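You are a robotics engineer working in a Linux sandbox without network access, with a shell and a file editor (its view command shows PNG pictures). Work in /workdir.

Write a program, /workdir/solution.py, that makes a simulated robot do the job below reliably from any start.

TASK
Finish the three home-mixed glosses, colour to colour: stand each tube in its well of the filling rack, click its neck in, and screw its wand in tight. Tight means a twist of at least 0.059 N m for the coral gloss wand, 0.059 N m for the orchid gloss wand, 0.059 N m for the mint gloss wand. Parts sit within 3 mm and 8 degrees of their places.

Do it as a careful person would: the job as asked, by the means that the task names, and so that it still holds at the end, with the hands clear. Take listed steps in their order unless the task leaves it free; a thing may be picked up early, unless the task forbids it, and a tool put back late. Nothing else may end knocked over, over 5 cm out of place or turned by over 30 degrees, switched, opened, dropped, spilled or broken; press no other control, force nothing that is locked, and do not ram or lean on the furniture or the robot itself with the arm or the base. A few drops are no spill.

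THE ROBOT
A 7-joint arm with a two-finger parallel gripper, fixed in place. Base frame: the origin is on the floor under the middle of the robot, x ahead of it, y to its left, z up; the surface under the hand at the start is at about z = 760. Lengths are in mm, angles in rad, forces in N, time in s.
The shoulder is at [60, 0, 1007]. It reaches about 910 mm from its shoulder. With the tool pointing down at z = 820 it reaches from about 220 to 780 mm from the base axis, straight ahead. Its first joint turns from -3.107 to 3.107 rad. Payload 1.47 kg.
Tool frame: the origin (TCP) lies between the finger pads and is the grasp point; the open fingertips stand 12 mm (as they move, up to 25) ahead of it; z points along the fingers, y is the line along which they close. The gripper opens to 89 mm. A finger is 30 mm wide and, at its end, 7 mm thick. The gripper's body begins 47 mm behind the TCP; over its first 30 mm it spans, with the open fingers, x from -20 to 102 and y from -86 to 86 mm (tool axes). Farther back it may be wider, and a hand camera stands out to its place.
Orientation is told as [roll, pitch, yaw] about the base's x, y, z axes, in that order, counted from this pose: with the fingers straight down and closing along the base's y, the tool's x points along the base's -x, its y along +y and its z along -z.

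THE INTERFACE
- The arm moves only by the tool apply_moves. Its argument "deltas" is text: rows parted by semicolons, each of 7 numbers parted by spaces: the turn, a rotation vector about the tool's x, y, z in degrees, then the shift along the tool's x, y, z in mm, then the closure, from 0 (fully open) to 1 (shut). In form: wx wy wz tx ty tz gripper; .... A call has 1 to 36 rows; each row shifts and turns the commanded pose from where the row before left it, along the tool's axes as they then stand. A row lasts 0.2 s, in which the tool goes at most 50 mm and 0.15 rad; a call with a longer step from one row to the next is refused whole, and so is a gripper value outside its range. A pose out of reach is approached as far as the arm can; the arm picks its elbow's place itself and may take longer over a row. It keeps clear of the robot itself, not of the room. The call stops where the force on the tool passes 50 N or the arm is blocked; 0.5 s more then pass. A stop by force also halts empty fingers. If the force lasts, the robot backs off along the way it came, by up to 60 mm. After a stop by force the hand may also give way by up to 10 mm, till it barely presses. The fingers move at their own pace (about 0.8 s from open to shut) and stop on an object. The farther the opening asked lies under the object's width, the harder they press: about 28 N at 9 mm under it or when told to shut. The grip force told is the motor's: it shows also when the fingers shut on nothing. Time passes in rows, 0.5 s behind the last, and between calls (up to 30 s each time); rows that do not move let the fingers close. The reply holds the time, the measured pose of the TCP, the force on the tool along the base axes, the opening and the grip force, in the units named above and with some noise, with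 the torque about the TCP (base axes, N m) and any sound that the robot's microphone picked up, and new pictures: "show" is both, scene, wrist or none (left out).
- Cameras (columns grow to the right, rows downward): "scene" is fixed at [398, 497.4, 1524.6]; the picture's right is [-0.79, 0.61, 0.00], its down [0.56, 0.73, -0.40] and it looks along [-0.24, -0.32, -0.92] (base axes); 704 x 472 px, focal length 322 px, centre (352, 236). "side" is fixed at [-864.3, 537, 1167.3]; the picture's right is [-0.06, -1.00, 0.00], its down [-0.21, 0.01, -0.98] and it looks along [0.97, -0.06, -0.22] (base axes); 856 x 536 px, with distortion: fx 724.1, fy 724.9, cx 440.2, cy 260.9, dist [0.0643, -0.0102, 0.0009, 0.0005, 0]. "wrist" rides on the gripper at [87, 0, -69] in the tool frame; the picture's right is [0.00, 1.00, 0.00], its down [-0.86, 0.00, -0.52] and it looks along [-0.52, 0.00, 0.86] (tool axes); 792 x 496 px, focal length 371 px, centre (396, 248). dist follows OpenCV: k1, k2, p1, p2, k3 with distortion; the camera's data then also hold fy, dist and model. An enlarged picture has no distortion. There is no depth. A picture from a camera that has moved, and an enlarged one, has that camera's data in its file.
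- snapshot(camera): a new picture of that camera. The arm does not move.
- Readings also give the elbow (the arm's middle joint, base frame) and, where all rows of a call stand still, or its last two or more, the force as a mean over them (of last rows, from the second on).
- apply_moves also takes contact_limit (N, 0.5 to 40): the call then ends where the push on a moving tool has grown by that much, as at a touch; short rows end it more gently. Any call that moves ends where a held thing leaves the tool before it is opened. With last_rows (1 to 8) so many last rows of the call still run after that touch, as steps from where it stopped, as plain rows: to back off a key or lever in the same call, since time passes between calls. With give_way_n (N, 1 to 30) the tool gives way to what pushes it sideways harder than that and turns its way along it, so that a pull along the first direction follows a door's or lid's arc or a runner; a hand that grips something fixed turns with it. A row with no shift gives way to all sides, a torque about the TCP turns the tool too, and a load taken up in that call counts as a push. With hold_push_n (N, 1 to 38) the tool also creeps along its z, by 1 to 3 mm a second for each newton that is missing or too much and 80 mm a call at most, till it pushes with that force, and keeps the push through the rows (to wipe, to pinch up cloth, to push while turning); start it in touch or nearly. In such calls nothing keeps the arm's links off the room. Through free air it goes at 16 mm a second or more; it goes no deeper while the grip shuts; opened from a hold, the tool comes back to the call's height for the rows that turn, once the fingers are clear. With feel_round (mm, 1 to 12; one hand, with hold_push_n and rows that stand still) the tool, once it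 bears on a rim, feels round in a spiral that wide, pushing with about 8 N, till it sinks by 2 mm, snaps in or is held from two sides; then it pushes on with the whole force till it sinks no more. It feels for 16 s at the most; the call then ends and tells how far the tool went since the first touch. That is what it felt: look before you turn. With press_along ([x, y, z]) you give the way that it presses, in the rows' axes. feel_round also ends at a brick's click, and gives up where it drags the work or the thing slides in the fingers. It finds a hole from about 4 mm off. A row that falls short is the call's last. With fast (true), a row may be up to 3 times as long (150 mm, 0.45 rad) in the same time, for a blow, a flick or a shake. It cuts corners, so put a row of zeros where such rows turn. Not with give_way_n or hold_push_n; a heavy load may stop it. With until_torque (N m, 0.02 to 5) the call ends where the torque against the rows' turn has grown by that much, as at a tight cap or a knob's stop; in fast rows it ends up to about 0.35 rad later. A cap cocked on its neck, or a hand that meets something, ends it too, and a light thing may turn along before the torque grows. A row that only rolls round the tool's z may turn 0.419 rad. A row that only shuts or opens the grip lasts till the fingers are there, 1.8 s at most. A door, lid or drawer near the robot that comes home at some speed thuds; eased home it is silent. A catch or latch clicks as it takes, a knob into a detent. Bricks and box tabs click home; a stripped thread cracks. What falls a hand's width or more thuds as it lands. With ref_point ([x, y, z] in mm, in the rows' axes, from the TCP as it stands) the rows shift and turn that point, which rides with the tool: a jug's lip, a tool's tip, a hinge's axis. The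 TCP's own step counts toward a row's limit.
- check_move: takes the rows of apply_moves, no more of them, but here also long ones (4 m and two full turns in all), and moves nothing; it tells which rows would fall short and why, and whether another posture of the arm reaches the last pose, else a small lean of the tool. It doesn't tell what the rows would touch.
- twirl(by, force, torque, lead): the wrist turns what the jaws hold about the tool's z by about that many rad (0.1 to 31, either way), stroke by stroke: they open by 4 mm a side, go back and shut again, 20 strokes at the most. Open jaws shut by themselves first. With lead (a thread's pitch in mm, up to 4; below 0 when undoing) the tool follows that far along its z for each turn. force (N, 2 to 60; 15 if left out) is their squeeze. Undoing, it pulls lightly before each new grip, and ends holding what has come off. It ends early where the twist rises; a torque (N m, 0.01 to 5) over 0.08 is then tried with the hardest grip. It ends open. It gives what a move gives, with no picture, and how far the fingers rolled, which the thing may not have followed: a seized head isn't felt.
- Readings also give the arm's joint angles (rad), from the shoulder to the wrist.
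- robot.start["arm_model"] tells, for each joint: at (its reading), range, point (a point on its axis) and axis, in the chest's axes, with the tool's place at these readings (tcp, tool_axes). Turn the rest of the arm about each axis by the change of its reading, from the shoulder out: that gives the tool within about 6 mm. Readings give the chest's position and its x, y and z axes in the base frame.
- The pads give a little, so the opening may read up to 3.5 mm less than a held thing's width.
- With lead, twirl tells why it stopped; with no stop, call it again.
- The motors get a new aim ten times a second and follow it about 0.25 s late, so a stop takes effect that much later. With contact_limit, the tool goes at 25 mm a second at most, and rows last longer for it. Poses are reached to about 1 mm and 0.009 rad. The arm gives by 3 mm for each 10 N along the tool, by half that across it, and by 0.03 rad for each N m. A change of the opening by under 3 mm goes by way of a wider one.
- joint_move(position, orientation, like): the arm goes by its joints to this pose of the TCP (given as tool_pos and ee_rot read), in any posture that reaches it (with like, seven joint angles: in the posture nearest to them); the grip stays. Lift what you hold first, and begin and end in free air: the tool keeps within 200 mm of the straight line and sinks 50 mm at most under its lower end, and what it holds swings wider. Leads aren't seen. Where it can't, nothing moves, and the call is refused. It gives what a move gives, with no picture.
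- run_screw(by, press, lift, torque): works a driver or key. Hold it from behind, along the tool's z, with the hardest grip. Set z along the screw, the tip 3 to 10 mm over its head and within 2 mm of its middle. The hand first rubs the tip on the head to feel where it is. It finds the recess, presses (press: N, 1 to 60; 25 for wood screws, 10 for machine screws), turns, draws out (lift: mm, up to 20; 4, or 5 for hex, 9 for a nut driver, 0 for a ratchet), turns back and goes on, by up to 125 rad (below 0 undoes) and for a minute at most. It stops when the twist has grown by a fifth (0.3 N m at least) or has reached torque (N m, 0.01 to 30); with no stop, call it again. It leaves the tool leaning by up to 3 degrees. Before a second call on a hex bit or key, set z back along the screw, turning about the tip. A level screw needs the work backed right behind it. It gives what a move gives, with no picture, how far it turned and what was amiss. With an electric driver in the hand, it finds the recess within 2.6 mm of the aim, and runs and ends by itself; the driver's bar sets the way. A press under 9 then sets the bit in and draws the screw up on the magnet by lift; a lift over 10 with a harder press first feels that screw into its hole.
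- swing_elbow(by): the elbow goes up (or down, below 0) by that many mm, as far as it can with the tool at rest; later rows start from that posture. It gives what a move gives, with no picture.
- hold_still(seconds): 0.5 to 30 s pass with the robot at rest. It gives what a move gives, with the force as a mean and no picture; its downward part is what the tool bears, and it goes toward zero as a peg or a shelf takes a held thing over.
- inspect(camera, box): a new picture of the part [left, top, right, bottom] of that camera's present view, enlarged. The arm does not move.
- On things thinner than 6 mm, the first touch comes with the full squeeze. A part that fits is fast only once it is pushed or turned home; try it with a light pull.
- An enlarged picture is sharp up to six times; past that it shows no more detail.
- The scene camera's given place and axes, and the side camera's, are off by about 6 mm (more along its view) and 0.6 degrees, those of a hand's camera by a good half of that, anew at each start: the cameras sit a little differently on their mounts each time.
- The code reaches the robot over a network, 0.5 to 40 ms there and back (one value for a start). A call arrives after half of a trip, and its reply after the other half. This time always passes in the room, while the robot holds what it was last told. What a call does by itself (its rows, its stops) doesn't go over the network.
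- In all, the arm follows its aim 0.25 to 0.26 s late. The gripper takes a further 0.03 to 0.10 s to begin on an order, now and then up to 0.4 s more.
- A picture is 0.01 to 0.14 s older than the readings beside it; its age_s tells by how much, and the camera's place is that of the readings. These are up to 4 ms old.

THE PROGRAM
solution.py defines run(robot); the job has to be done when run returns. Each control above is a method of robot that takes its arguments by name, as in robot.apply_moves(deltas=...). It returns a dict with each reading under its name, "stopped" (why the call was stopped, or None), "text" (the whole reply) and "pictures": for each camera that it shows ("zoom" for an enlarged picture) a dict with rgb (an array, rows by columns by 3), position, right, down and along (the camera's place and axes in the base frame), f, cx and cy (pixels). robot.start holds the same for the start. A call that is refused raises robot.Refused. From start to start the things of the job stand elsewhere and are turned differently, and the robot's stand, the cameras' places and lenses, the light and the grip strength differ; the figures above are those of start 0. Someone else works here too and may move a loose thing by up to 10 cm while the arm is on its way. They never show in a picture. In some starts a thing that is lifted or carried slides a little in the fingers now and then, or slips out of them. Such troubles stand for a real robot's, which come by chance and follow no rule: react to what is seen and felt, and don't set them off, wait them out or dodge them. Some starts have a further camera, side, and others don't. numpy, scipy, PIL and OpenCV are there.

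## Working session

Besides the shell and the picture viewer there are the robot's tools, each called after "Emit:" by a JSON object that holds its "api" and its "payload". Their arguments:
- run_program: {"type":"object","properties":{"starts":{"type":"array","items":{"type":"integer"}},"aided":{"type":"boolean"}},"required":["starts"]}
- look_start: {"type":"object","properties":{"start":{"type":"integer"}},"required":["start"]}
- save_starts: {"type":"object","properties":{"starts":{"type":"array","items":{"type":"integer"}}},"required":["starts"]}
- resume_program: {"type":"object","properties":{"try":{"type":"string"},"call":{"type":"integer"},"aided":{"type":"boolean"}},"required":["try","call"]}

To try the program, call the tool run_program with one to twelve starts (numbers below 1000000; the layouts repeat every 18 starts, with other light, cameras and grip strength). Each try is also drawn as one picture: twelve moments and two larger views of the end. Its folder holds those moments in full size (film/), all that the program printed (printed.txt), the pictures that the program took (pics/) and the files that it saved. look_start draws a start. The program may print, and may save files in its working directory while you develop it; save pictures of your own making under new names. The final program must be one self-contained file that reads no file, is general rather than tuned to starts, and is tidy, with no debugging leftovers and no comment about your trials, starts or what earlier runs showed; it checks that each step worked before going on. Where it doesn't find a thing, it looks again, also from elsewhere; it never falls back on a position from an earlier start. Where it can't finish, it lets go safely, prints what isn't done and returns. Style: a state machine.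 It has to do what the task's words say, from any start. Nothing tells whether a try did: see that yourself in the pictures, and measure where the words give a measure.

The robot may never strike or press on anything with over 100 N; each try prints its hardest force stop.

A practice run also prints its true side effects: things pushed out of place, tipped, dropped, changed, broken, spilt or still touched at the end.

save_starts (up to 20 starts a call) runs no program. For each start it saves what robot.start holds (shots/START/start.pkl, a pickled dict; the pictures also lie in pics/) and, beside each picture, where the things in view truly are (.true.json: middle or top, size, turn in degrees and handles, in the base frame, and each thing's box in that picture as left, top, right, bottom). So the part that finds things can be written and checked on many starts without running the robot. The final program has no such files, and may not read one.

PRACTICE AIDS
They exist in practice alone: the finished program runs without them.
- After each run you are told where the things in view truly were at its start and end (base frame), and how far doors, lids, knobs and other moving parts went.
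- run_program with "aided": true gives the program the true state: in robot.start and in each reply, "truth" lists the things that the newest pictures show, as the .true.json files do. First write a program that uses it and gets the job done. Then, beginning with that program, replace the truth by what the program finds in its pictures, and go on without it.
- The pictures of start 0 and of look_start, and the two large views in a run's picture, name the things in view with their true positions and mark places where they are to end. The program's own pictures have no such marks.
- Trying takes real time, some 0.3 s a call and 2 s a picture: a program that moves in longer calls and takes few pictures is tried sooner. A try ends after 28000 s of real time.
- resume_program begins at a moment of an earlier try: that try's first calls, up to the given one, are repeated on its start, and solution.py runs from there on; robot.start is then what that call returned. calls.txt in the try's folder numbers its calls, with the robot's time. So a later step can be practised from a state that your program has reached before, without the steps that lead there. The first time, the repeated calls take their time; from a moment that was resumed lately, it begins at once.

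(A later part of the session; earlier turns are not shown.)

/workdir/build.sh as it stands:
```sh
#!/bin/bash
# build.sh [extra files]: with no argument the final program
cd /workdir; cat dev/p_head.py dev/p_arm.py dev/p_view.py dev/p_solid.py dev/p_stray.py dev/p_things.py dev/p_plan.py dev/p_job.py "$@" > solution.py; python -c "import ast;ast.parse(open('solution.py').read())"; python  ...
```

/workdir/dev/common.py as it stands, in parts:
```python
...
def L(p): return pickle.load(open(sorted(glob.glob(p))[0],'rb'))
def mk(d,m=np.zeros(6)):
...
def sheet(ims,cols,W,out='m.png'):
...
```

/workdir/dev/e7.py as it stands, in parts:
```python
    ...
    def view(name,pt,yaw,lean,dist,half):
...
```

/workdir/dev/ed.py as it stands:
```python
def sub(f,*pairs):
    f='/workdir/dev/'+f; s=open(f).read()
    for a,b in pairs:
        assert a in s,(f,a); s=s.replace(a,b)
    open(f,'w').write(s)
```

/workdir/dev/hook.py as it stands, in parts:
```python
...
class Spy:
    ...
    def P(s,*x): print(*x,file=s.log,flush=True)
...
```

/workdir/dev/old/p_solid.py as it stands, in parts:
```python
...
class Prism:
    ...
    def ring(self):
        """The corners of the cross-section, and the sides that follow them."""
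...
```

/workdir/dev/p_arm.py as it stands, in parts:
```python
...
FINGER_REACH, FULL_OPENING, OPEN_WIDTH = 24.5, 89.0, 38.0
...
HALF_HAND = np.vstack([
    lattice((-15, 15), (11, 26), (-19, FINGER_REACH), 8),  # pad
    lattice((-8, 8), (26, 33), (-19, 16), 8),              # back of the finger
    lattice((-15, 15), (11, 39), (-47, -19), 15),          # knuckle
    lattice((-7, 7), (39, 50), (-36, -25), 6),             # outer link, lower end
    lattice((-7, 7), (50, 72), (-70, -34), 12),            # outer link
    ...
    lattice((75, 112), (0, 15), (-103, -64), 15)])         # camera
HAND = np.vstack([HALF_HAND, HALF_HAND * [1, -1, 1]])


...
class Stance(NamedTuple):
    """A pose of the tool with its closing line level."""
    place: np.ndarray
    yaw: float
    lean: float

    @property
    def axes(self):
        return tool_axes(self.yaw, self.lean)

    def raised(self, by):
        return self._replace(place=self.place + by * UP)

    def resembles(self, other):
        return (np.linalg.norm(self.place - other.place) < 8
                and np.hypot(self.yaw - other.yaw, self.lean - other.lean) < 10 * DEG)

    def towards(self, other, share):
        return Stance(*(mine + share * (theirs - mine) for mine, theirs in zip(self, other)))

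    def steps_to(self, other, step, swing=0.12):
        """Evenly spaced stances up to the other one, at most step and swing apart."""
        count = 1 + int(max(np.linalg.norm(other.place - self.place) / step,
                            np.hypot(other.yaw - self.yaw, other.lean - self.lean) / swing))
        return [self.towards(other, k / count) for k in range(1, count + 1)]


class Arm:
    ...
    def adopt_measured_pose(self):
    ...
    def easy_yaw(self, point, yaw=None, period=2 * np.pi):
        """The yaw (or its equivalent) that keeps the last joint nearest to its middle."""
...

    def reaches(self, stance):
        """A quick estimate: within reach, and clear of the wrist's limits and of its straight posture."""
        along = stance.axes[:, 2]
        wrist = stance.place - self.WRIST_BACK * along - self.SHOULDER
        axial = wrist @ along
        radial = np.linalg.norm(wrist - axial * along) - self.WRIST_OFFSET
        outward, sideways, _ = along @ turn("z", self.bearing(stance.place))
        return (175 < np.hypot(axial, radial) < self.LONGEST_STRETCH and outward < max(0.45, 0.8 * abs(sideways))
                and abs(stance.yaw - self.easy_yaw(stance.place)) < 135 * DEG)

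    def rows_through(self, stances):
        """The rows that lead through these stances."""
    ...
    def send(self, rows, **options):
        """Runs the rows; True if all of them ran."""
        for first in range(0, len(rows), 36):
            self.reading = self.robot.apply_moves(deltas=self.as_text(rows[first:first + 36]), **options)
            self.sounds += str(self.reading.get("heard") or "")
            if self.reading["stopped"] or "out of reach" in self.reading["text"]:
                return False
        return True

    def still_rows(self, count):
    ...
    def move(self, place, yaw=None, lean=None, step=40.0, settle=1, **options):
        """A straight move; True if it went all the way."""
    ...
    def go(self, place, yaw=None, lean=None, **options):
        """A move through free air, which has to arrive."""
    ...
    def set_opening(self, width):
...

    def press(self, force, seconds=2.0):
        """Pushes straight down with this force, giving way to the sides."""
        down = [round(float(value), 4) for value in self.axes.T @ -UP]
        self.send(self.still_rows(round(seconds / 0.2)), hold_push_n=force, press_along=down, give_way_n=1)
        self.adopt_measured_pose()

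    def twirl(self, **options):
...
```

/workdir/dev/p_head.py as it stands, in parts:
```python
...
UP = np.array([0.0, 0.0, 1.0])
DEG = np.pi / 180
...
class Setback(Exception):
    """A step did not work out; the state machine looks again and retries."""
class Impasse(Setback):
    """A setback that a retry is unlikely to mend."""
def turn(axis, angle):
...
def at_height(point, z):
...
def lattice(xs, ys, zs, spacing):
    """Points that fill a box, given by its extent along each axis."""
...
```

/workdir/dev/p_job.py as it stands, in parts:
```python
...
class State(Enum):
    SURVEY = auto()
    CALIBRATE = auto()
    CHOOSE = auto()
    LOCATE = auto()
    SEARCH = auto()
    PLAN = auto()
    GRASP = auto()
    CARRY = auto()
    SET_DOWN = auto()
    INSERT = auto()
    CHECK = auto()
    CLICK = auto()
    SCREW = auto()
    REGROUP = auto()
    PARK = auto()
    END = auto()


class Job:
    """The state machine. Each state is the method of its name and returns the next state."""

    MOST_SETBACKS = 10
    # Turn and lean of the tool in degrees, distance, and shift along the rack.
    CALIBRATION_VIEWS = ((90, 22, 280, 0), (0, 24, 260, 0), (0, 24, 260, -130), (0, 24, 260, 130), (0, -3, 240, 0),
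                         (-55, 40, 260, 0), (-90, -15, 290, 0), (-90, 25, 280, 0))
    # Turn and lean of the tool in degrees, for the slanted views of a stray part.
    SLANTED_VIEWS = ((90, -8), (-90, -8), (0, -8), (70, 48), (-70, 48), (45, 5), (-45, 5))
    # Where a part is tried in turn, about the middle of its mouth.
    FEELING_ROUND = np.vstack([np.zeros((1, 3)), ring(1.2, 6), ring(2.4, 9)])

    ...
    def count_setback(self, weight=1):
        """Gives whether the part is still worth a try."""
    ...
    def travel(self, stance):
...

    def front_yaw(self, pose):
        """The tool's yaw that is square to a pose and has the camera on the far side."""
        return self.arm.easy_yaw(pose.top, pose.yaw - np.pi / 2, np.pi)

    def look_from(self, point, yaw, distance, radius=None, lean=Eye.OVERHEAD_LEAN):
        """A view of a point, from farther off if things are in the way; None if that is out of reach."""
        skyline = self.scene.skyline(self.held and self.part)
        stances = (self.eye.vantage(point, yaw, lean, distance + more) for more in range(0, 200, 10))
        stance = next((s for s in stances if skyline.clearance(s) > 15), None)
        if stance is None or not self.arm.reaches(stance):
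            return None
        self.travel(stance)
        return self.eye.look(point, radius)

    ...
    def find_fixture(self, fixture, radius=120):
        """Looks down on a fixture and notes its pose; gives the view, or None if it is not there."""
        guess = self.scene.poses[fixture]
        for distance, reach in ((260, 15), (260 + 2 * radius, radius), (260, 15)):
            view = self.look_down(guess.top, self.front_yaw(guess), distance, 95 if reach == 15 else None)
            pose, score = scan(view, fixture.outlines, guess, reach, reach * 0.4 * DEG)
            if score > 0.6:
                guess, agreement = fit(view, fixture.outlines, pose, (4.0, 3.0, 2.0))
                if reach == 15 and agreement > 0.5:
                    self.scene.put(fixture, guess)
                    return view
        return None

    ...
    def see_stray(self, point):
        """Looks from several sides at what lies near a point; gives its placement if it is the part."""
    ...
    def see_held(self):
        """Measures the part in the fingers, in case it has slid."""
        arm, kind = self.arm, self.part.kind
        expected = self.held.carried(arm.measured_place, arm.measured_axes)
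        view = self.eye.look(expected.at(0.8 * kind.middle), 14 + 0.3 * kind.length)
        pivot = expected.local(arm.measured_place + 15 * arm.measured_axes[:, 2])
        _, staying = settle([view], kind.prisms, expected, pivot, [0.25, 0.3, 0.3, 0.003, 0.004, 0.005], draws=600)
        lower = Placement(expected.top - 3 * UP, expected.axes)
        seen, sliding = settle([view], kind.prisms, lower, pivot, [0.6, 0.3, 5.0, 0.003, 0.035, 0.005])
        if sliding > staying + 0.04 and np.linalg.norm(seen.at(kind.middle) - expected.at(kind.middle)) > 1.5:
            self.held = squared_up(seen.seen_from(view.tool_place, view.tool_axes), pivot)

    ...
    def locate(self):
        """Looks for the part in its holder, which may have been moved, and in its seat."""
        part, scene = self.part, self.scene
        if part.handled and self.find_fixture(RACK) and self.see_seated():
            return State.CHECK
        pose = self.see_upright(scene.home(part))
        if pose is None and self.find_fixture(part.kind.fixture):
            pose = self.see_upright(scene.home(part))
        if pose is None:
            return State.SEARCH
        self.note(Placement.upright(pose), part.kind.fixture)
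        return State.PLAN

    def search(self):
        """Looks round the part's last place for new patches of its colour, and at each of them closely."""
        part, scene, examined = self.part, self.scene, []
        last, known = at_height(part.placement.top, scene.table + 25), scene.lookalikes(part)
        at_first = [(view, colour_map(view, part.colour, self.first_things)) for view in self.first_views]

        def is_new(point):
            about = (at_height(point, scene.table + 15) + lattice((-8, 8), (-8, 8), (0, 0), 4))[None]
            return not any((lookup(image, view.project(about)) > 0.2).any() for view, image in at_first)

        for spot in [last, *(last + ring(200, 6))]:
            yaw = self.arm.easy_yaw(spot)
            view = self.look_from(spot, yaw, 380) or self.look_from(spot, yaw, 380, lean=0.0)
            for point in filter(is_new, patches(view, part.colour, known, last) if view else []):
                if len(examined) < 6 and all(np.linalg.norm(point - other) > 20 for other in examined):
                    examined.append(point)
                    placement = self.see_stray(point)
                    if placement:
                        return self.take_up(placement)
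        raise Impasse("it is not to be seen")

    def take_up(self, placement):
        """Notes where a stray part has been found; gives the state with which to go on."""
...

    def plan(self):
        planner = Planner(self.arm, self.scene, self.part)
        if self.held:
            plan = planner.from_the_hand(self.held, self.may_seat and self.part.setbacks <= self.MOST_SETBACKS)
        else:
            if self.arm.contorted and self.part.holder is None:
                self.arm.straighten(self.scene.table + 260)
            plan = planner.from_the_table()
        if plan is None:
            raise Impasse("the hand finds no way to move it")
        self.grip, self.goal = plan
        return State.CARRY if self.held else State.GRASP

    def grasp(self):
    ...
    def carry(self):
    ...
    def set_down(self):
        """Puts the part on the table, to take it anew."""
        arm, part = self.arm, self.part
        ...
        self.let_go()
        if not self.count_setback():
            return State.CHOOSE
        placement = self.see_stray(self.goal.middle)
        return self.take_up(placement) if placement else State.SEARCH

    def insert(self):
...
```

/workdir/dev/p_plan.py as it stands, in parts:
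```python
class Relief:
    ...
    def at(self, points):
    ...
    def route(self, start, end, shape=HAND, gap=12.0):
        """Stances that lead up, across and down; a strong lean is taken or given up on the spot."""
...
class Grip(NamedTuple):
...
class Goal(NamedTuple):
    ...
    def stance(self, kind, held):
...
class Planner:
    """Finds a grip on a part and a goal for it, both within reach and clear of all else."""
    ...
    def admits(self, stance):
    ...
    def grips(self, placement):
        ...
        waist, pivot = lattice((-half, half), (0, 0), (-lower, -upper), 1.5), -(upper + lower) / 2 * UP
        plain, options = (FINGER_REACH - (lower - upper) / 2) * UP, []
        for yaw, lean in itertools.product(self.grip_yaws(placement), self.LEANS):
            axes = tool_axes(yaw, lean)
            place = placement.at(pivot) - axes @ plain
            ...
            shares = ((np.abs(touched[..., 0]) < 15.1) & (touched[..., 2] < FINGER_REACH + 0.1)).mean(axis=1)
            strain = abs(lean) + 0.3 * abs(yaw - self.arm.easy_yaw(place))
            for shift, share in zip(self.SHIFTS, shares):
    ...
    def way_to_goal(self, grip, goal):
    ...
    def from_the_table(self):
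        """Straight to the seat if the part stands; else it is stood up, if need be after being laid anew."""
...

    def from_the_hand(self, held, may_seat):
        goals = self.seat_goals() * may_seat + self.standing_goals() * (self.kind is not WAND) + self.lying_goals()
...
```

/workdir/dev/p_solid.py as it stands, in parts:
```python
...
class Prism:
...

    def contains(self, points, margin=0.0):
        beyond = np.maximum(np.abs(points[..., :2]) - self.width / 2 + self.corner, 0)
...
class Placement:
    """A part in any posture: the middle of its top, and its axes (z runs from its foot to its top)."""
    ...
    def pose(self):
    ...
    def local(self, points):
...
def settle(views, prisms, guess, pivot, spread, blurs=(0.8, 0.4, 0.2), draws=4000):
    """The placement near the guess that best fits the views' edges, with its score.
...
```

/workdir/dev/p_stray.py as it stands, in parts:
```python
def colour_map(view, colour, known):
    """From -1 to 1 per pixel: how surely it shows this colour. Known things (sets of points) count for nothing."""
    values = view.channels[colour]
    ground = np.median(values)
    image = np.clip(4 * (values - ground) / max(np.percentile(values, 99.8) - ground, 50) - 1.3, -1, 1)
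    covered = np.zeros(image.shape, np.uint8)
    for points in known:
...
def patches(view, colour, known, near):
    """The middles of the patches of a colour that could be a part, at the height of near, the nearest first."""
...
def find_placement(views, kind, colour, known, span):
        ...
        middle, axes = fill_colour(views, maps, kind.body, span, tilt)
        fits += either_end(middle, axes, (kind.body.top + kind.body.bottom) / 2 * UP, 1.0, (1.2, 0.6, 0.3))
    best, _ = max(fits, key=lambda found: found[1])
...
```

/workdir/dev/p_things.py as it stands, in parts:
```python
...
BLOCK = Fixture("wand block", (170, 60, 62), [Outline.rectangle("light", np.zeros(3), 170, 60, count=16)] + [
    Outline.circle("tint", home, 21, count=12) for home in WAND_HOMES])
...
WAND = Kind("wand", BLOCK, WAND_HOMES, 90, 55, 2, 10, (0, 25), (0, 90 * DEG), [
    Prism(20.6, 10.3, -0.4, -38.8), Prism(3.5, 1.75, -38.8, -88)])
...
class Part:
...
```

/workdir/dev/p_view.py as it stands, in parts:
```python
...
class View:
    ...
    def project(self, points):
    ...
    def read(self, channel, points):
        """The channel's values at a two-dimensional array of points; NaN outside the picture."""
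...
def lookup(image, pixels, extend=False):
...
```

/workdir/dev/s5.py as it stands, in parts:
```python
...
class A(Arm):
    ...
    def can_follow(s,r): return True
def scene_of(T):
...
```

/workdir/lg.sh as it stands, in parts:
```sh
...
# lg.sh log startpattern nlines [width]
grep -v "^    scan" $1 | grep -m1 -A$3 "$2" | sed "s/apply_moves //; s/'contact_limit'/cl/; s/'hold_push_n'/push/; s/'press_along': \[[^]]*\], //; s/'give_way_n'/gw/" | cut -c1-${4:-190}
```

```bash
cd /workdir && f(){ sed -n "/$2/,\$p" $1 | grep -v "^    scan\|^    fit\|^choose\|^grasp\|^check_\|^click\|^carry\|^regroup\|^locate\|^plan\|^set_down\|find_fixture\|see_upright None\|touch_top\|SETBACK dropped\|find_placement\|^search\|^insert" | sed "s/apply_moves //; s/'contact_limit'/cl/" | awk '/cl: 3/{n++; if(n>3) next} !/cl: 3/{n=0} {print}' | cut -c1-${4:-190} | head -$3; }; f runs/018_start16/log.txt "DROP the orchid" 28; f runs/018_start16/log.txt "DROP the mint" 6;  f runs/018_start6/log.txt "DROP the coral" 100
```

```text
DROP the orchid wand 9 of 22 [628.7 268.8 960.6]
    patches [[595.0, 307.0, 785.0]]  
    patches [[601.0, 300.0, 785.0]]  
    see_stray Pl([586.7 316.6 832.3],ax[-0.647  0.763 -0.007]) true [616.0, 282.0, 833.0] top 845.0 yaw 40.0 tilt 90 
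    grip ([591.6303 310.7783 852.7535], -0.868, -0.524) goal ([504.6669 434.6983 836.1095], -1.334, 0.000, True) lean 60
  #719 {cl: 4} t 1145.3 [591.8, 311.0, 853.2] F [-0.4, -0.3, 0.4] op 37.7   
    see_held None true [505.0, 434.0, 903.0] top 948.0 yaw -68.0 tilt 0 Pl([14.9 -0.1 15. ],ax[ 0.82   0.    -0.572])
  #740 {cl: 3} t 1172.7 [509.9, 414.5, 930.6] F [-1.4, 0.1, -0.3] op 21.2  stopped in row 5: TOUCH 
  #742 {cl: 3} t 1175.6 [510.7, 414.4, 921.8] F [-0.5, -0.2, 1.8] op 21.2  stopped in row 6: TOUCH 
  #744 {cl: 3} t 1178.0 [510.4, 415.2, 922.2] F [0.0, -0.6, 1.2] op 21.2  stopped in row 4: TOUCH 
  SETBACK it does not go in
  SETBACK the hand finds no way to move it
  SETBACK the hand finds no way to move it
  SETBACK the hand finds no way to move it
  #772 {cl: 2} t 1211.7 [509.9, 414.6, 921.4] F [0.0, 0.2, 1.4] op 21.2  stopped in row 7: TOUCH 
  joint_move [-0.175, 0.159, 0.656, 1.981, 1.019, 1.044, -1.89] -> [0.723, 0.284, 0.026, 1.529, -0.009, 1.326, 0.01]
    see_upright Pose([630.94 243.65 860.11],-39.7) true [631.0, 243.0, 815.0] top 860.0 yaw -39.0 tilt 0 
    grip ([630.9361 243.649  859.6095], -2.264, 0.000) goal ([548.1387 390.1198 836.1095], -2.391, 0.000, True) lean 0
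  #784 {cl: 4} t 1227.8 [630.5, 244.2, 859.6] F [-0.2, -0.1, 0.3] op 37.7   
DROP the mint wand 8 of 15 [593.9 309.7 949.7]
    patches [[659.0, 285.0, 785.0]]  
    patches [[659.0, 285.0, 785.0]]  
    see_stray Pl([643.7 297.1 770.2],ax[-0.745  0.666 -0.013]) true [678.0, 267.0, 771.0] top 785.0 yaw 48.0 tilt 90 
  SETBACK the hand finds no way to move it
    patches [[660.0, 285.0, 785.0]]  
    patches [[659.0, 285.0, 785.0]]  
    see_stray Pl([643.8 297.  770.5],ax[-0.745  0.666 -0.02 ]) true [678.0, 267.0, 771.0] top 785.0 yaw 48.0 tilt 90 
  joint_move [-0.721, 0.407, 0.866, 1.717, 0.571, 1.208, -1.787] -> [0.286, 0.283, 0.024, 1.529, -0.01, 1.328, 0.005]
DROP the mint wand 8 of 15 [593.9 309.7 949.7]
    patches [[659.0, 285.0, 785.0]]  
    patches [[659.0, 285.0, 785.0]]  
    see_stray Pl([643.7 297.1 770.2],ax[-0.745  0.666 -0.013]) true [678.0, 267.0, 771.0] top 785.0 yaw 48.0 tilt 90 
  SETBACK the hand finds no way to move it
    patches [[660.0, 285.0, 785.0]]  
DROP the coral wand 7 of 19 [513.2 323.2 948.9]
    patches [[486.0, 361.0, 785.0]]  
    patches [[488.0, 357.0, 785.0]]  
    see_stray Pl([476.7 374.4 804.2],ax[-0.564  0.826 -0.01 ]) true [502.0, 337.0, 805.0] top 815.0 yaw 84.0 tilt 90 
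    grip ([487.0969 359.0929 820.3556], -4.114, 0.000) goal ([353.3998 353.8345 771.2483], -0.692, 1.571, False) lean -1
  #267 {cl: 4} t 400.5 [486.3, 360.0, 820.8] F [-0.6, -0.3, 0.1] op 37.5   
  #273 {cl: 2} t 414.2 [375.4, 335.5, 788.4] F [-0.1, -0.7, 0.5] op 21.0  stopped in row 8: TOUCH 
    patches [[375.0, 337.0, 771.0]]  
    see_stray Pl([389.3 325.3 770.7],ax[ 0.772 -0.636 -0.011]) true [354.0, 354.0, 771.0] top 782.0 yaw 51.0 tilt 90 
    grip ([383.3966 330.2068 791.1641], -3.831, -0.524) goal ([390.4605 478.5645 836.2483], -3.142, 0.000, True) lean 61
  #294 {cl: 4} t 473.2 [383.0, 330.3, 791.2] F [0.0, 0.3, -1.3] op 37.9   
    see_held None true [390.0, 479.0, 903.0] top 948.0 yaw 172.0 tilt 1 Pl([15.7  0.  14.4],ax[ 0.822  0.    -0.569])
  #307 {cl: 3} t 489.4 [370.5, 478.4, 930.0] F [0.3, -0.5, 1.2] op 21.2  stopped in row 4: TOUCH 
  #309 {cl: 3} t 491.8 [371.8, 477.6, 929.6] F [1.5, 0.7, 1.7] op 21.2  stopped in row 4: TOUCH 
  #311 {cl: 3} t 494.3 [370.7, 479.7, 929.3] F [0.0, 0.6, -0.5] op 21.2  stopped in row 4: TOUCH 
  SETBACK it does not stand in its place
    patches [[700.0, 443.0, 785.0]]  
    patches [[545.0, 562.0, 785.0], [572.0, 577.0, 785.0], [561.0, 605.0, 785.0], [632.0, 454.0, 785.0], [600.0, 616.0, 785.0], [594.0, 637.0, 785.0], [635.0, 580.0, 785.0], [707.0, 444.0, 7
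    patches []  
    see_stray None true [196.0, 386.0, 771.0] top 785.0 yaw -65.0 tilt 90 
    patches []  
    see_stray None true [196.0, 386.0, 771.0] top 785.0 yaw -65.0 tilt 90 
    patches []  
    see_stray None true [196.0, 386.0, 771.0] top 785.0 yaw -65.0 tilt 90 
    patches []  
    see_stray None true [196.0, 386.0, 771.0] top 785.0 yaw -65.0 tilt 90 
    patches []  
    see_stray None true [196.0, 386.0, 771.0] top 785.0 yaw -65.0 tilt 90 
    patches []  
    see_stray None true [196.0, 386.0, 771.0] top 785.0 yaw -65.0 tilt 90 
    patches [[241.0, 412.0, 785.0], [704.0, 450.0, 785.0]]  
    patches [[221.0, 403.0, 785.0]]  
    patches [[422.0, 527.0, 785.0], [318.0, 566.0, 785.0], [317.0, 576.0, 785.0], [298.0, 596.0, 785.0], [525.0, 407.0, 785.0], [420.0, 307.0, 785.0], [334.0, 301.0, 785.0], [218.0, 399.0, 7
    patches [[300.0, 424.0, 785.0], [328.0, 387.0, 785.0], [222.0, 394.0, 785.0], [296.0, 294.0, 785.0], [164.0, 489.0, 785.0], [140.0, 480.0, 785.0], [87.0, 575.0, 785.0], [97.0, 602.0, 785
    patches [[227.0, 393.0, 785.0]]  
  SETBACK it is not to be seen
    patches [[700.0, 443.0, 785.0]]  
    patches [[545.0, 561.0, 785.0], [558.0, 607.0, 785.0], [622.0, 438.0, 785.0], [634.0, 451.0, 785.0], [592.0, 633.0, 785.0], [635.0, 580.0, 785.0], [707.0, 444.0, 785.0]]  
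    patches []  
    see_stray None true [196.0, 386.0, 771.0] top 785.0 yaw -65.0 tilt 90 
    patches []  
    see_stray None true [196.0, 386.0, 771.0] top 785.0 yaw -65.0 tilt 90 
    patches []  
    see_stray None true [196.0, 386.0, 771.0] top 785.0 yaw -65.0 tilt 90 
    patches []  
    see_stray None true [196.0, 386.0, 771.0] top 785.0 yaw -65.0 tilt 90 
    patches [[240.0, 411.0, 785.0], [704.0, 450.0, 785.0]]  
    patches [[220.0, 397.0, 785.0]]  
    see_stray Pl([237.1 404.9 770.6],ax[ 0.904  0.427 -0.005]) true [196.0, 386.0, 771.0] top 785.0 yaw -65.0 tilt 90 
    grip ([223.9147 398.6284 794.9483], -2.701, -0.524) goal ([390.366  478.2416 836.2483], -1.308, 0.000, True) lean 60
  #455 {cl: 4} t 676.7 [224.9, 398.5, 795.0] F [-0.9, -0.5, -0.1] op 37.6   
    see_held None true [390.0, 478.0, 903.0] top 948.0 yaw -14.0 tilt 1 Pl([24.1 -0.  14.7],ax[ 0.869  0.    -0.494])
  #476 {cl: 3} t 709.6 [396.7, 454.8, 867.4] F [0.1, -1.4, 1.0] op 20.8  stopped in row 22: TOUCH 
    see_upright Pose([389.73 477.96 881.25],-45.0) true [390.0, 478.0, 836.0] top 881.0 yaw -14.0 tilt 0 
screw_wand_coral t 718.1 # 483
  #485 {cl: 4} t 722.3 [391.6, 477.0, 880.5] F [-0.1, -0.4, -0.1] op 38.2   
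  #488 twirl {'by': 22, 'lead': 2.0, 'torque': 0.0767} t 779.2 [390.4, 477.5, 876.9] F [-0.4, 1.0, 1.1] op 31.6  the twist at the wrist rose to the torque asked for 
    twist_borne 0.139  
  #515 {cl: 3} t 809.1 [390.4, 478.5, 900.1] F [-0.6, 0.6, 0.4] op 0.0  stopped in row 10: TOUCH 
    see_upright Pose([622.62 191.41 860.25],-50.4) true [623.0, 191.0, 815.0] top 860.0 yaw -49.0 tilt 0 
    grip ([622.6233 191.4122 859.7483], -2.450, 0.000) goal ([434.022  434.7463 836.2483], -2.369, 0.000, True) lean 0
  #525 {cl: 4} t 822.2 [621.8, 192.0, 859.1] F [-0.1, -0.6, -0.6] op 38.1   
DROP the orchid wand 11 of 23 [552.3 283.8 962.5]
    patches [[602.0, 378.0, 785.0]]  
    patches [[604.0, 380.0, 785.0]]  
    see_stray Pl([607.4 360.9 770.1],ax[ 0.183 -0.983 -0.022]) true [599.0, 405.0, 771.0] top 785.0 yaw -170.0 tilt 90 
  joint_move [-0.565, 0.421, 0.873, 1.703, 0.555, 1.211, -1.782] -> [0.445, 0.286, 0.016, 1.524, -0.007, 1.335, 0.0]
    grip ([605.1387 373.2212 786.3617], -1.387, 0.000) goal ([353.3243 353.7697 771.2483], -0.692, 1.571, False) lean -1
  #568 {cl: 4} t 902.9 [605.3, 373.4, 787.4] F [-0.1, 1.2, 0.7] op 37.6   
  #574 {cl: 2} t 913.7 [377.7, 335.0, 785.6] F [-0.2, -0.9, 0.4] op 20.8  stopped in row 9: TOUCH 
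    patches [[371.0, 336.0, 771.0]]  
    see_stray Pl([385.2 324.3 770.7],ax[ 0.768 -0.64  -0.011]) true [350.0, 353.0, 771.0] top 784.0 yaw -130.0 tilt 90 
    grip ([379.307  329.2449 791.1125], -3.837, -0.524) goal ([433.9899 435.0753 836.2483], -1.320, 0.000, True) lean 61
  #595 {cl: 4} t 969.4 [378.9, 329.4, 791.1] F [1.2, 0.5, 0.5] op 37.6   
  #598 {} t 973.5 [378.9, 331.3, 945.2] F [-0.3, -0.7, -0.6] op 20.5 thud  
  #599 {} t 974.6 [378.5, 331.3, 945.9] F [-0.5, 1.5, 0.1] op 0.0  stopped in row 3: the held thing left the tool 
  SETBACK the move stopped short (stopped in row 3: the held thing left the tool; the commanded pose is now the measured one)
    patches [[315.0, 345.0, 785.0]]  
    patches [[314.0, 344.0, 785.0]]  
    see_stray Pl([328.6 331.1 770.4],ax[ 0.752 -0.659 -0.021]) true [294.0, 361.0, 771.0] top 783.0 yaw 49.0 tilt 90 
    grip ([322.8082 336.2232 790.9417], -3.862, -0.524) goal ([434.5105 434.764  836.2483], -1.322, 0.000, True) lean 61
  #637 {cl: 4} t 1046.0 [323.0, 336.3, 790.1] F [-0.1, -0.3, -0.1] op 38.0   
    see_held None true [435.0, 434.0, 903.0] top 948.0 yaw -82.0 tilt 1 Pl([13.8  0.1 14.6],ax[ 0.832  0.    -0.555])
  #658 {cl: 3} t 1076.8 [439.4, 415.8, 930.1] F [-0.1, -0.8, 1.2] op 21.1  stopped in row 4: TOUCH 
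  #660 {cl: 3} t 1079.2 [439.6, 415.9, 930.0] F [-0.1, 0.3, 1.0] op 21.1  stopped in row 4: TOUCH 
  #662 {cl: 3} t 1081.5 [440.0, 417.7, 929.9] F [-0.7, -0.5, 1.4] op 21.1  stopped in row 3: TOUCH 
    see_upright Pose([435.77 429.13 881.25],-45.7) true [434.0, 434.0, 839.0] top 885.0 yaw -81.0 tilt 6 
screw_wand_orchid t 1103.1 # 677
  #679 {cl: 4} t 1107.3 [433.7, 434.8, 880.8] F [0.1, -0.7, 0.3] op 37.6   
  #682 twirl {'by': 22, 'lead': 2.0, 'torque': 0.0767} t 1167.0 [433.2, 433.9, 875.1] F [0.3, 0.1, -0.6] op 31.6  the twist at the wrist rose to the torque asked for 
    twist_borne 0.129  
  #709 {cl: 3} t 1199.8 [434.1, 434.6, 900.1] F [-0.6, -0.8, -0.4] op 0.0  stopped in row 11: TOUCH 
    see_upright Pose([586.63 234.33 860.25],-50.4) true [587.0, 235.0, 815.0] top 860.0 yaw -49.0 tilt 0 
    grip ([586.6339 234.3318 859.7483], -2.450, 0.000) goal ([477.537  391.2179 836.2483], -2.379, 0.000, True) lean 0
  #719 {cl: 4} t 1213.6 [587.9, 235.9, 859.6] F [-0.7, 0.1, -0.6] op 38.1   
DROP the mint wand 9 of 15 [533.2 314.9 947.5]
    patches [[499.0, 340.0, 785.0]]  
    patches [[500.0, 339.0, 785.0]]  
    see_stray Pl([486.9 353.4 804. ],ax[-0.657  0.699 -0.282]) true [517.0, 322.0, 816.0] top 839.0 yaw 141.0 tilt 106 
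    grip ([493.8438 346.0724 825.3767], -3.958, 0.105) goal ([353.3449 353.4398 771.2483], -0.693, 1.571, False) lean -10
```

```bash
cd /workdir && export OMP_NUM_THREADS=1 && cat > dev/s6.py <<'E'
exec(open('/workdir/dev/common.py').read())
ims=[]
def wide(run,pat): 
    return [f for f in sorted(glob.glob(f'{run}/*{pat}.pkl'),key=lambda f:int(f.split('/')[-1].split('_')[0])) if pickle.load(open(f,'rb'))['pic']['f']<380]
fs=wide('runs/018_start1','survey')[:1]+wide('runs/018_start1','search_wand_coral')[:1]+wide('runs/018_start1','search_wand_coral')[4:5]+wide('runs/018_start6','search_wand_coral')[1:2]
for f in fs:
    d=pickle.load(open(f,'rb')); v=mk(d,d['mount']); c=v.channels['coral']; print(f,np.percentile(c,[50,90,99,99.8,100]))
    ims+=[v.rgb.astype('u1'),np.dstack([np.clip(c*1.5,0,255).astype('u1')]*3),np.dstack([((colour_map(v,'coral',[])+1)*127).astype('u1')]*3)]
sheet(ims,3,520)
E
python3 dev/s6.py
```

```text
runs/018_start1/003_survey.pkl [  8.  54.  64. 127. 164.]
runs/018_start1/241_search_wand_coral.pkl [ 45.  54.  65. 146. 163.]
runs/018_start1/253_search_wand_coral.pkl [  3.5  52.   65.  151.  163. ]
runs/018_start6/363_search_wand_coral.pkl [ 41.  53.  61. 127. 151.]
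```

View /workdir/m.png

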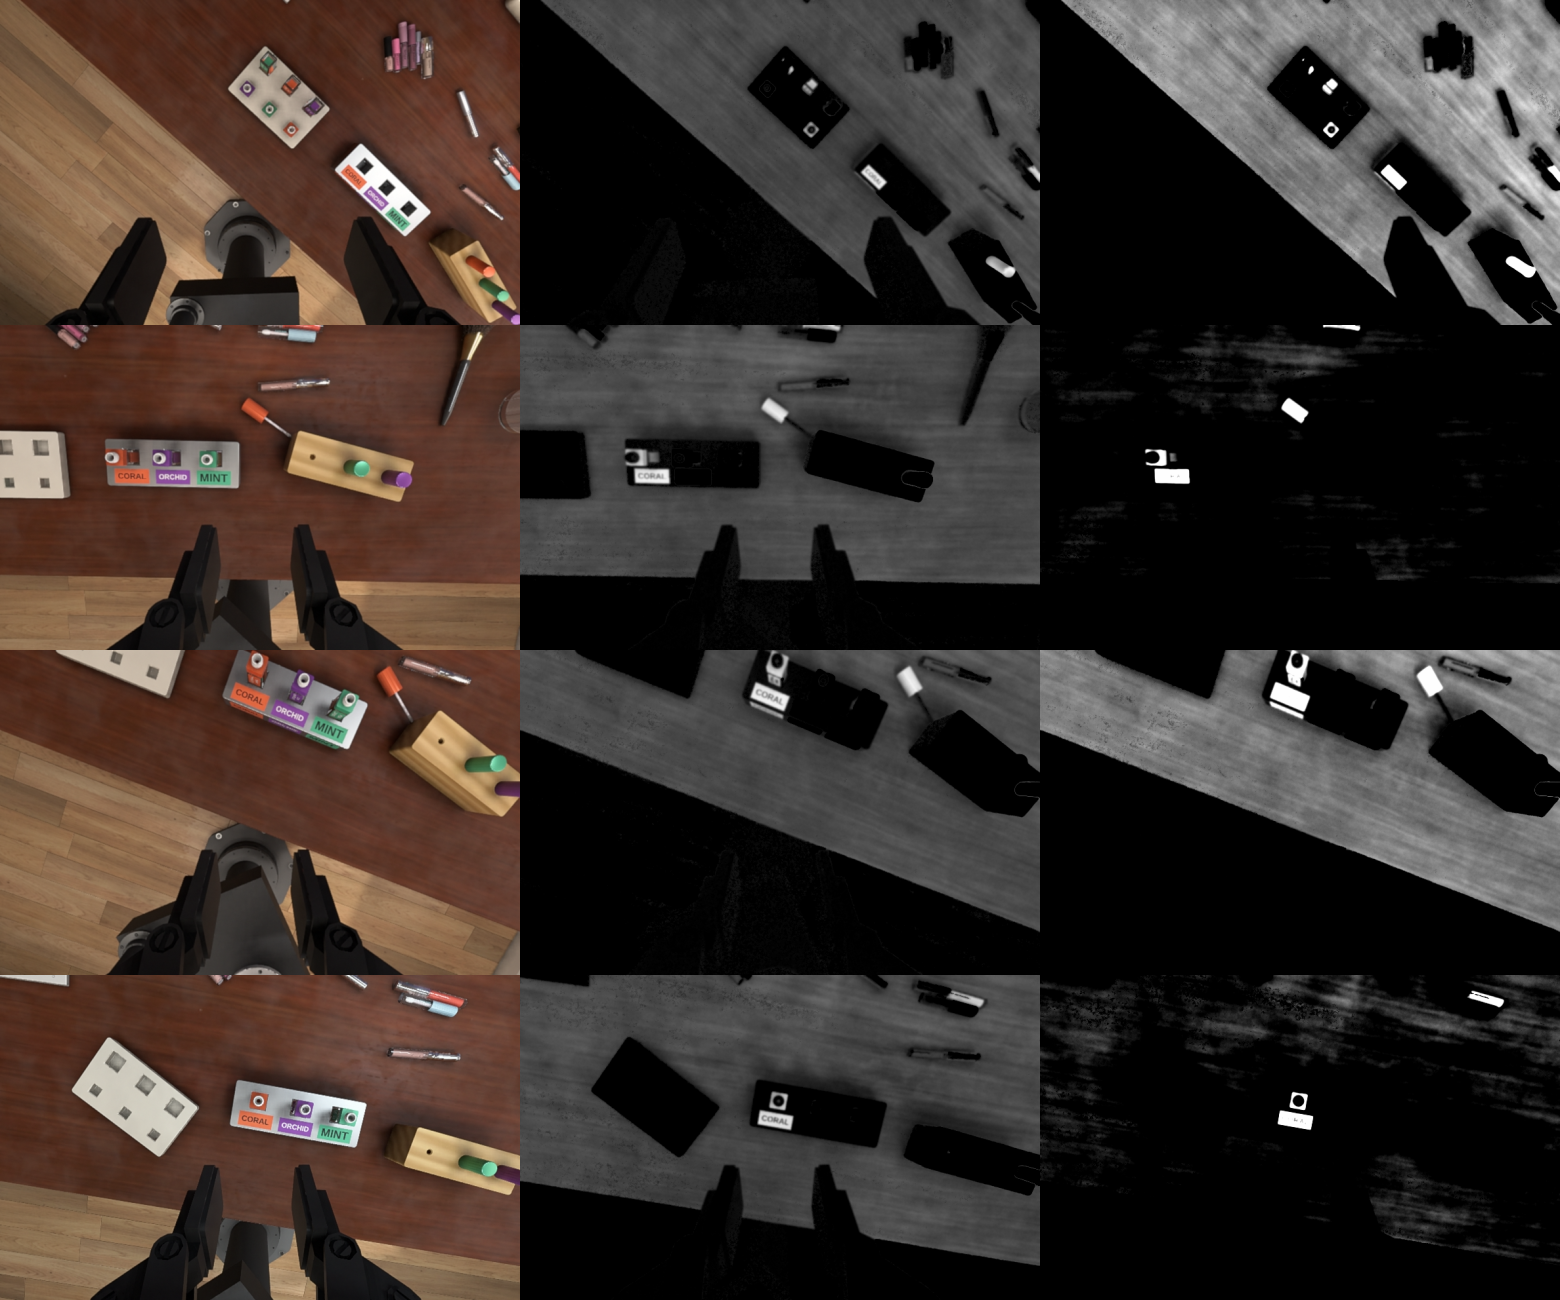

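```bash
cd /workdir && cat > /tmp/e4.py <<'E'
exec(open('/workdir/dev/ed.py').read())
sub('p_stray.py',('''    ground = np.median(values)
    image = np.clip(4 * (values - ground) / max(np.percentile(values, 99.8) - ground, 50) - 1.3, -1, 1)
''','''    ground, peak = np.percentile(values, [80, 99.8])
    image = np.clip(4 * (values - ground) / max(peak - ground, 50) - 1.2, -1, 1)
'''))
sub('p_job.py',
('''        at_first = [(view, colour_map(view, part.colour, self.first_things)) for view in self.first_views]

        def is_new(point):
            about = (at_height(point, scene.table + 15) + lattice((-8, 8), (-8, 8), (0, 0), 4))[None]
            return not any((lookup(image, view.project(about)) > 0.2).any() for view, image in at_first)

''','''        ruled_out = [point for view in self.first_views for point in patches(view, part.colour, self.first_things, last)]
'''),
('part, scene, examined = self.part, self.scene, []','part, scene = self.part, self.scene'),
('''            for point in filter(is_new, patches(view, part.colour, known, last) if view else []):
                if len(examined) < 6 and all(np.linalg.norm(point - other) > 20 for other in examined):
                    examined.append(point)
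''','''            for point in patches(view, part.colour, known, last)[:3] if view else []:
                if all(np.linalg.norm(point - other) > 20 for other in ruled_out):
                    ruled_out.append(point)
'''),
('''        seen, sliding = settle([view], kind.prisms, lower, pivot, [0.6, 0.3, 5.0, 0.003, 0.035, 0.005])
''','''        swivel = 0.035 if abs(arm.lean) < 20 * DEG else 0.003  # a leaning hand sees the part end-on
        seen, sliding = settle([view], kind.prisms, lower, pivot, [0.6, 0.3, 5.0, 0.003, swivel, 0.005])
'''),
('''    GRASP = auto()
''','''    DRAG = auto()
    GRASP = auto()
'''),
('MOST_SETBACKS = 10','MOST_SETBACKS = 12'),
('''        if plan is None:
            raise Impasse("the hand finds no way to move it")
        self.grip, self.goal = plan
        return State.CARRY if self.held else State.GRASP
''','''        if plan is None and self.held:
            raise Impasse("the hand finds nowhere to put it")
        if plan is None:
            return State.DRAG
        self.grip, self.goal = plan
        return State.CARRY if self.held else State.GRASP

    def drag(self):
        """Draws a part that lies too near something to be gripped into the open, under the shut fingertips."""
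        arm, part = self.arm, self.part
        stroke = Planner(arm, self.scene, part).stroke()
        if stroke is None:
            raise Impasse("the hand finds no way to move it")
        start, end = stroke
        self.travel(start.raised(12))
        arm.set_opening(0)
        arm.move(start.place - 4 * UP, step=2, contact_limit=2)
        arm.press(3, 3.0, at_height(end.place - start.place, 0))
        arm.go(arm.place + 20 * UP, step=4, settle=0)
        arm.set_opening(OPEN_WIDTH)
        return self.look_again(part.placement.at(part.kind.body.middle) + (end.place - start.place) / 2)
'''),
('''        if not self.count_setback():
            return State.CHOOSE
        placement = self.see_stray(self.goal.middle)
        return self.take_up(placement) if placement else State.SEARCH
''','''        return self.look_again(part.placement.at(part.kind.body.middle))
'''),
('''    def plan(self):''','''    def look_again(self, point):
        """After the part has been shifted to near a point; gives the state with which to go on."""
        if not self.count_setback():
            return State.CHOOSE
        placement = self.see_stray(point)
        return self.take_up(placement) if placement else State.SEARCH

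    def plan(self):'''))
sub('p_arm.py',
('''    def press(self, force, seconds=2.0):
        """Pushes straight down with this force, giving way to the sides."""
        down = [round(float(value), 4) for value in self.axes.T @ -UP]
        self.send(self.still_rows(round(seconds / 0.2)), hold_push_n=force, press_along=down, give_way_n=1)
        self.adopt_measured_pose()
''','''    def press(self, force):
        """Pushes straight down with this force, giving way to the sides."""
        down = [round(float(value), 4) for value in self.axes.T @ -UP]
        self.send(self.still_rows(10), hold_push_n=force, press_along=down, give_way_n=1)
        self.adopt_measured_pose()

    def wipe(self, shift, force):
        """Moves by a level shift while the fingertips push with this force."""
        self.send(self.still_rows(3) + [[0, 0, 0, *(self.axes.T @ shift / 15), self.closure]] * 15 + self.still_rows(4),
                  hold_push_n=force)
        self.adopt_measured_pose()
'''),
('''HAND = np.vstack([HALF_HAND, HALF_HAND * [1, -1, 1]])
''','''HAND = np.vstack([HALF_HAND, HALF_HAND * [1, -1, 1]])
'''))
sub('p_job.py',('arm.press(3, 3.0, at_height(end.place - start.place, 0))','arm.wipe(end.place - start.place, 3)'))
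sub('p_solid.py',('''    def contains(self, points, margin=0.0):''','''    @property
    def middle(self):
        return (self.top + self.bottom) / 2 * UP

    def contains(self, points, margin=0.0):'''))
sub('p_stray.py',('(kind.body.top + kind.body.bottom) / 2 * UP','kind.body.middle'))
sub('p_plan.py',
('''        plain, options = (FINGER_REACH - (lower - upper) / 2) * UP, []
''','''        plain, options = (FINGER_REACH - (lower - upper) / 2) * UP, []
        plain_yaw = self.arm.front_yaw(placement.pose) if self.part.holder else self.arm.easy_yaw(placement.top)
'''),
('0.3 * abs(yaw - self.arm.easy_yaw(place))','0.3 * abs(yaw - plain_yaw)'),
('''    def from_the_hand(self''','''    def stroke(self):
        """The stances between which the fingertips best draw a lying part into the open, or None."""
        placement, options = self.part.placement, []
        if abs(placement.axes[2, 2]) > 0.5:
            return None
        middle = placement.at(self.kind.body.middle)
        body = placement.at(lattice((-9, 9), (-9, 9), (-self.kind.length, 0), 9))
        for way, ahead, half in itertools.product(ring(1, 24), (0, 4, 8, 12), (0, np.pi)):
            # A round part rolls at half the hand's pace, until it comes out from under the fingertips.
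            rolls = self.kind.is_round * np.linalg.norm(np.cross(way, placement.axes[:, 2]))
            length = min(45.0, 2 * (13 - ahead) / max(rolls, 0.01))
            yaw = self.arm.easy_yaw(middle, np.arctan2(way[1], way[0]) + half)
            start = Stance(middle + (11 + FINGER_REACH) * UP + ahead * way, yaw, 0.0)
            end = start._replace(place=start.place + length * way)
            shift = length * (way - self.kind.is_round * (way - (way @ placement.axes[:, 2]) * placement.axes[:, 2]) / 2)
            if length > 10 and self.admits(start) and self.admits(end):
                crowding = np.mean([self.relief.at(middle + shift + ring(r, 36)) for r in range(15, 80, 5)])
                rubbing = np.mean(self.relief.at(body + shift) > middle[2])
                options.append((crowding + 100 * rubbing + 0.1 * abs(yaw - self.arm.easy_yaw(middle)), start, end))
        for _, start, end in sorted(options, key=lambda option: option[0])[:20]:
            if self.arm.can_follow(self.skyline_with_part.route(self.arm.stance, start) + [end]):
                return start, end
        return None

    def from_the_hand(self'''))
s=open('/workdir/dev/p_job.py').read()
i=s.index('    def front_yaw'); j=s.index('    def look_from')
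s=s[:i]+s[j:]; s=s.replace('self.front_yaw(','self.arm.front_yaw(')
open('/workdir/dev/p_job.py','w').write(s)
sub('p_arm.py',('''    def reaches(self, stance):''','''    def front_yaw(self, pose):
        """The yaw that is square to a pose and has the camera on the far side."""
        return self.easy_yaw(pose.top, pose.yaw - np.pi / 2, np.pi)

    def reaches(self, stance):'''))
E
python3 /tmp/e4.py; ./build.sh; cat > /tmp/t5.py <<'E'
__name__='x'
exec(open('/workdir/dev/s5.py').read())
def lying(top,ax): 
    ax=np.array(ax,float); return Placement(np.array(top,float),turn('z',np.arctan2(ax[1],ax[0]))@turn('y',np.arccos(ax[2])))
for f,pl in (('runs/018_start1/6[0-9][0-9]_search_wand_mint*',lying([434.8,375.8,770.5],[-.992,-.069,-.101])),('runs/018_start16/8[0-9][0-9]_search_wand_mint*',lying([643.7,297.1,770.2],[-.745,.666,0]))):
    T=L(f)['T']; sc=scene_of(T); p=Part(WAND,'mint',None,pl,None); sc.parts.append(p)
    for k in range(6):
        t=time.time(); P=Planner(A(),sc,p); r=P.from_the_table(); m=p.placement.at(WAND.body.middle)
        print(k,sc.poses[BLOCK].local(m),r and 'GRIP',round(time.time()-t,1))
        if r: break
        s=P.stroke()
        if not s: print('no stroke'); break
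        d=s[1].place-s[0].place; a=p.placement.axes[:,2]; sh=d-(d-(d@a)*a)/2; print('   stroke',d@turn('z',sc.poses[BLOCK].yaw),(s[0].place-m)@turn('z',sc.poses[BLOCK].yaw)); p.placement=Placement(p.placement.top+sh*[1,1,0],p.placement.axes)
E
OMP_NUM_THREADS=1 python3 /tmp/t5.py
```

```text
1535 solution.py
0 [-108.65    5.69  -49.52] None 1.8
   stroke [-17.53   5.36   0.  ] [-3.83  1.17 35.5 ]
1 [-118.23    6.84  -49.52] GRIP 3.7
0 [ -5.46  48.99 -51.8 ] None 2.6
   stroke [-3.19 18.11  0.  ] [-0.69  3.94 35.5 ]
1 [ -8.93  58.11 -51.8 ] None 2.8
   stroke [ 2.27 25.94  0.  ] [ 0.   0.  35.5]
2 [ -7.07  71.05 -51.8 ] None 2.7
   stroke [-12.31  26.4    0.  ] [ 0.   0.  35.5]
3 [-19.79  84.46 -51.8 ] GRIP 4.9
```

```bash
cd /workdir && python3 - <<'E'
exec(open('/workdir/dev/ed.py').read())
sub('p_plan.py',('(0, 4, 8, 12), (0, np.pi))','range(-12, 13, 4), (0, np.pi))'),
('''                options.append((crowding + 100 * rubbing + 0.1 * abs(yaw - self.arm.easy_yaw(middle)), start, end))
''','''                strain = 0.1 * abs(yaw - self.arm.easy_yaw(middle)) + 0.01 * abs(ahead)
                options.append((crowding + 100 * rubbing + strain, start, end))
'''))
E
cat > dev/x4.py <<'E'


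DROPS={'coral tube','mint neck','coral wand','orchid wand','mint wand'}
def tweak(job,spy):
    a=job.arm; P=spy.P; rng=np.random.default_rng(int(abs(a.place[0]*10+a.place[1]*7))); dropped=set(); carry=job.carry; plan=job.plan; dragged=set(); wipe=a.wipe
    def dropping():
        part=job.part
        if part in dropped or f'{part.colour} {part.kind.name}' not in DROPS: return carry()
        dropped.add(part); route=Planner(a,job.scene,part).way_to_goal(Grip(a.stance,job.held),job.goal)
        st=[s for p,q in zip([a.stance]+route,route) for s in p.steps_to(q,20)]; n=min(len(st),int(len(a.stance.steps_to(route[0],20))+rng.integers(2,6)))
        rows=a.rows_through(st[:n+1])
        for r in rows[-2:]: r[6]=.7
        a.send(rows+[[0]*6+[.7]]*3); a.adopt_measured_pose(); P('DROP',part,n,'of',len(st),a.place)
        a.closure=.7
        raise Setback('dropped on purpose')
    def planning():
        p=job.part
        if not job.held and abs(p.placement.axes[2,2])<.2 and p not in dragged and p.placement.top[2]<780:
            dragged.add(p); return State.DRAG
        return plan()
    def wiping(shift,force): P('   WIPE',shift.round(1),'from',a.measured_place); wipe(shift,force)
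    job.carry=dropping; job.plan=planning; a.wipe=wiping
E
OMP_NUM_THREADS=1 python3 /tmp/t5.py; ./build.sh dev/hook.py dev/x4.py
```

```text
0 [-108.65    5.69  -49.52] None 2.6
   stroke [-17.53   5.36   0.  ] [-3.83  1.17 35.5 ]
1 [-118.23    6.84  -49.52] GRIP 4.6
0 [ -5.46  48.99 -51.8 ] None 3.0
   stroke [-3.19 18.11  0.  ] [-0.69  3.94 35.5 ]
1 [ -8.93  58.11 -51.8 ] None 3.1
   stroke [ 2.97 33.92  0.  ] [-0.35 -3.98 35.5 ]
2 [ -6.5   75.04 -51.8 ] None 2.4
   stroke [-28.93  34.47   0.  ] [ 5.14 -6.13 35.5 ]
3 [-35.95  92.74 -51.8 ] GRIP 4.8
1622 solution.py
```

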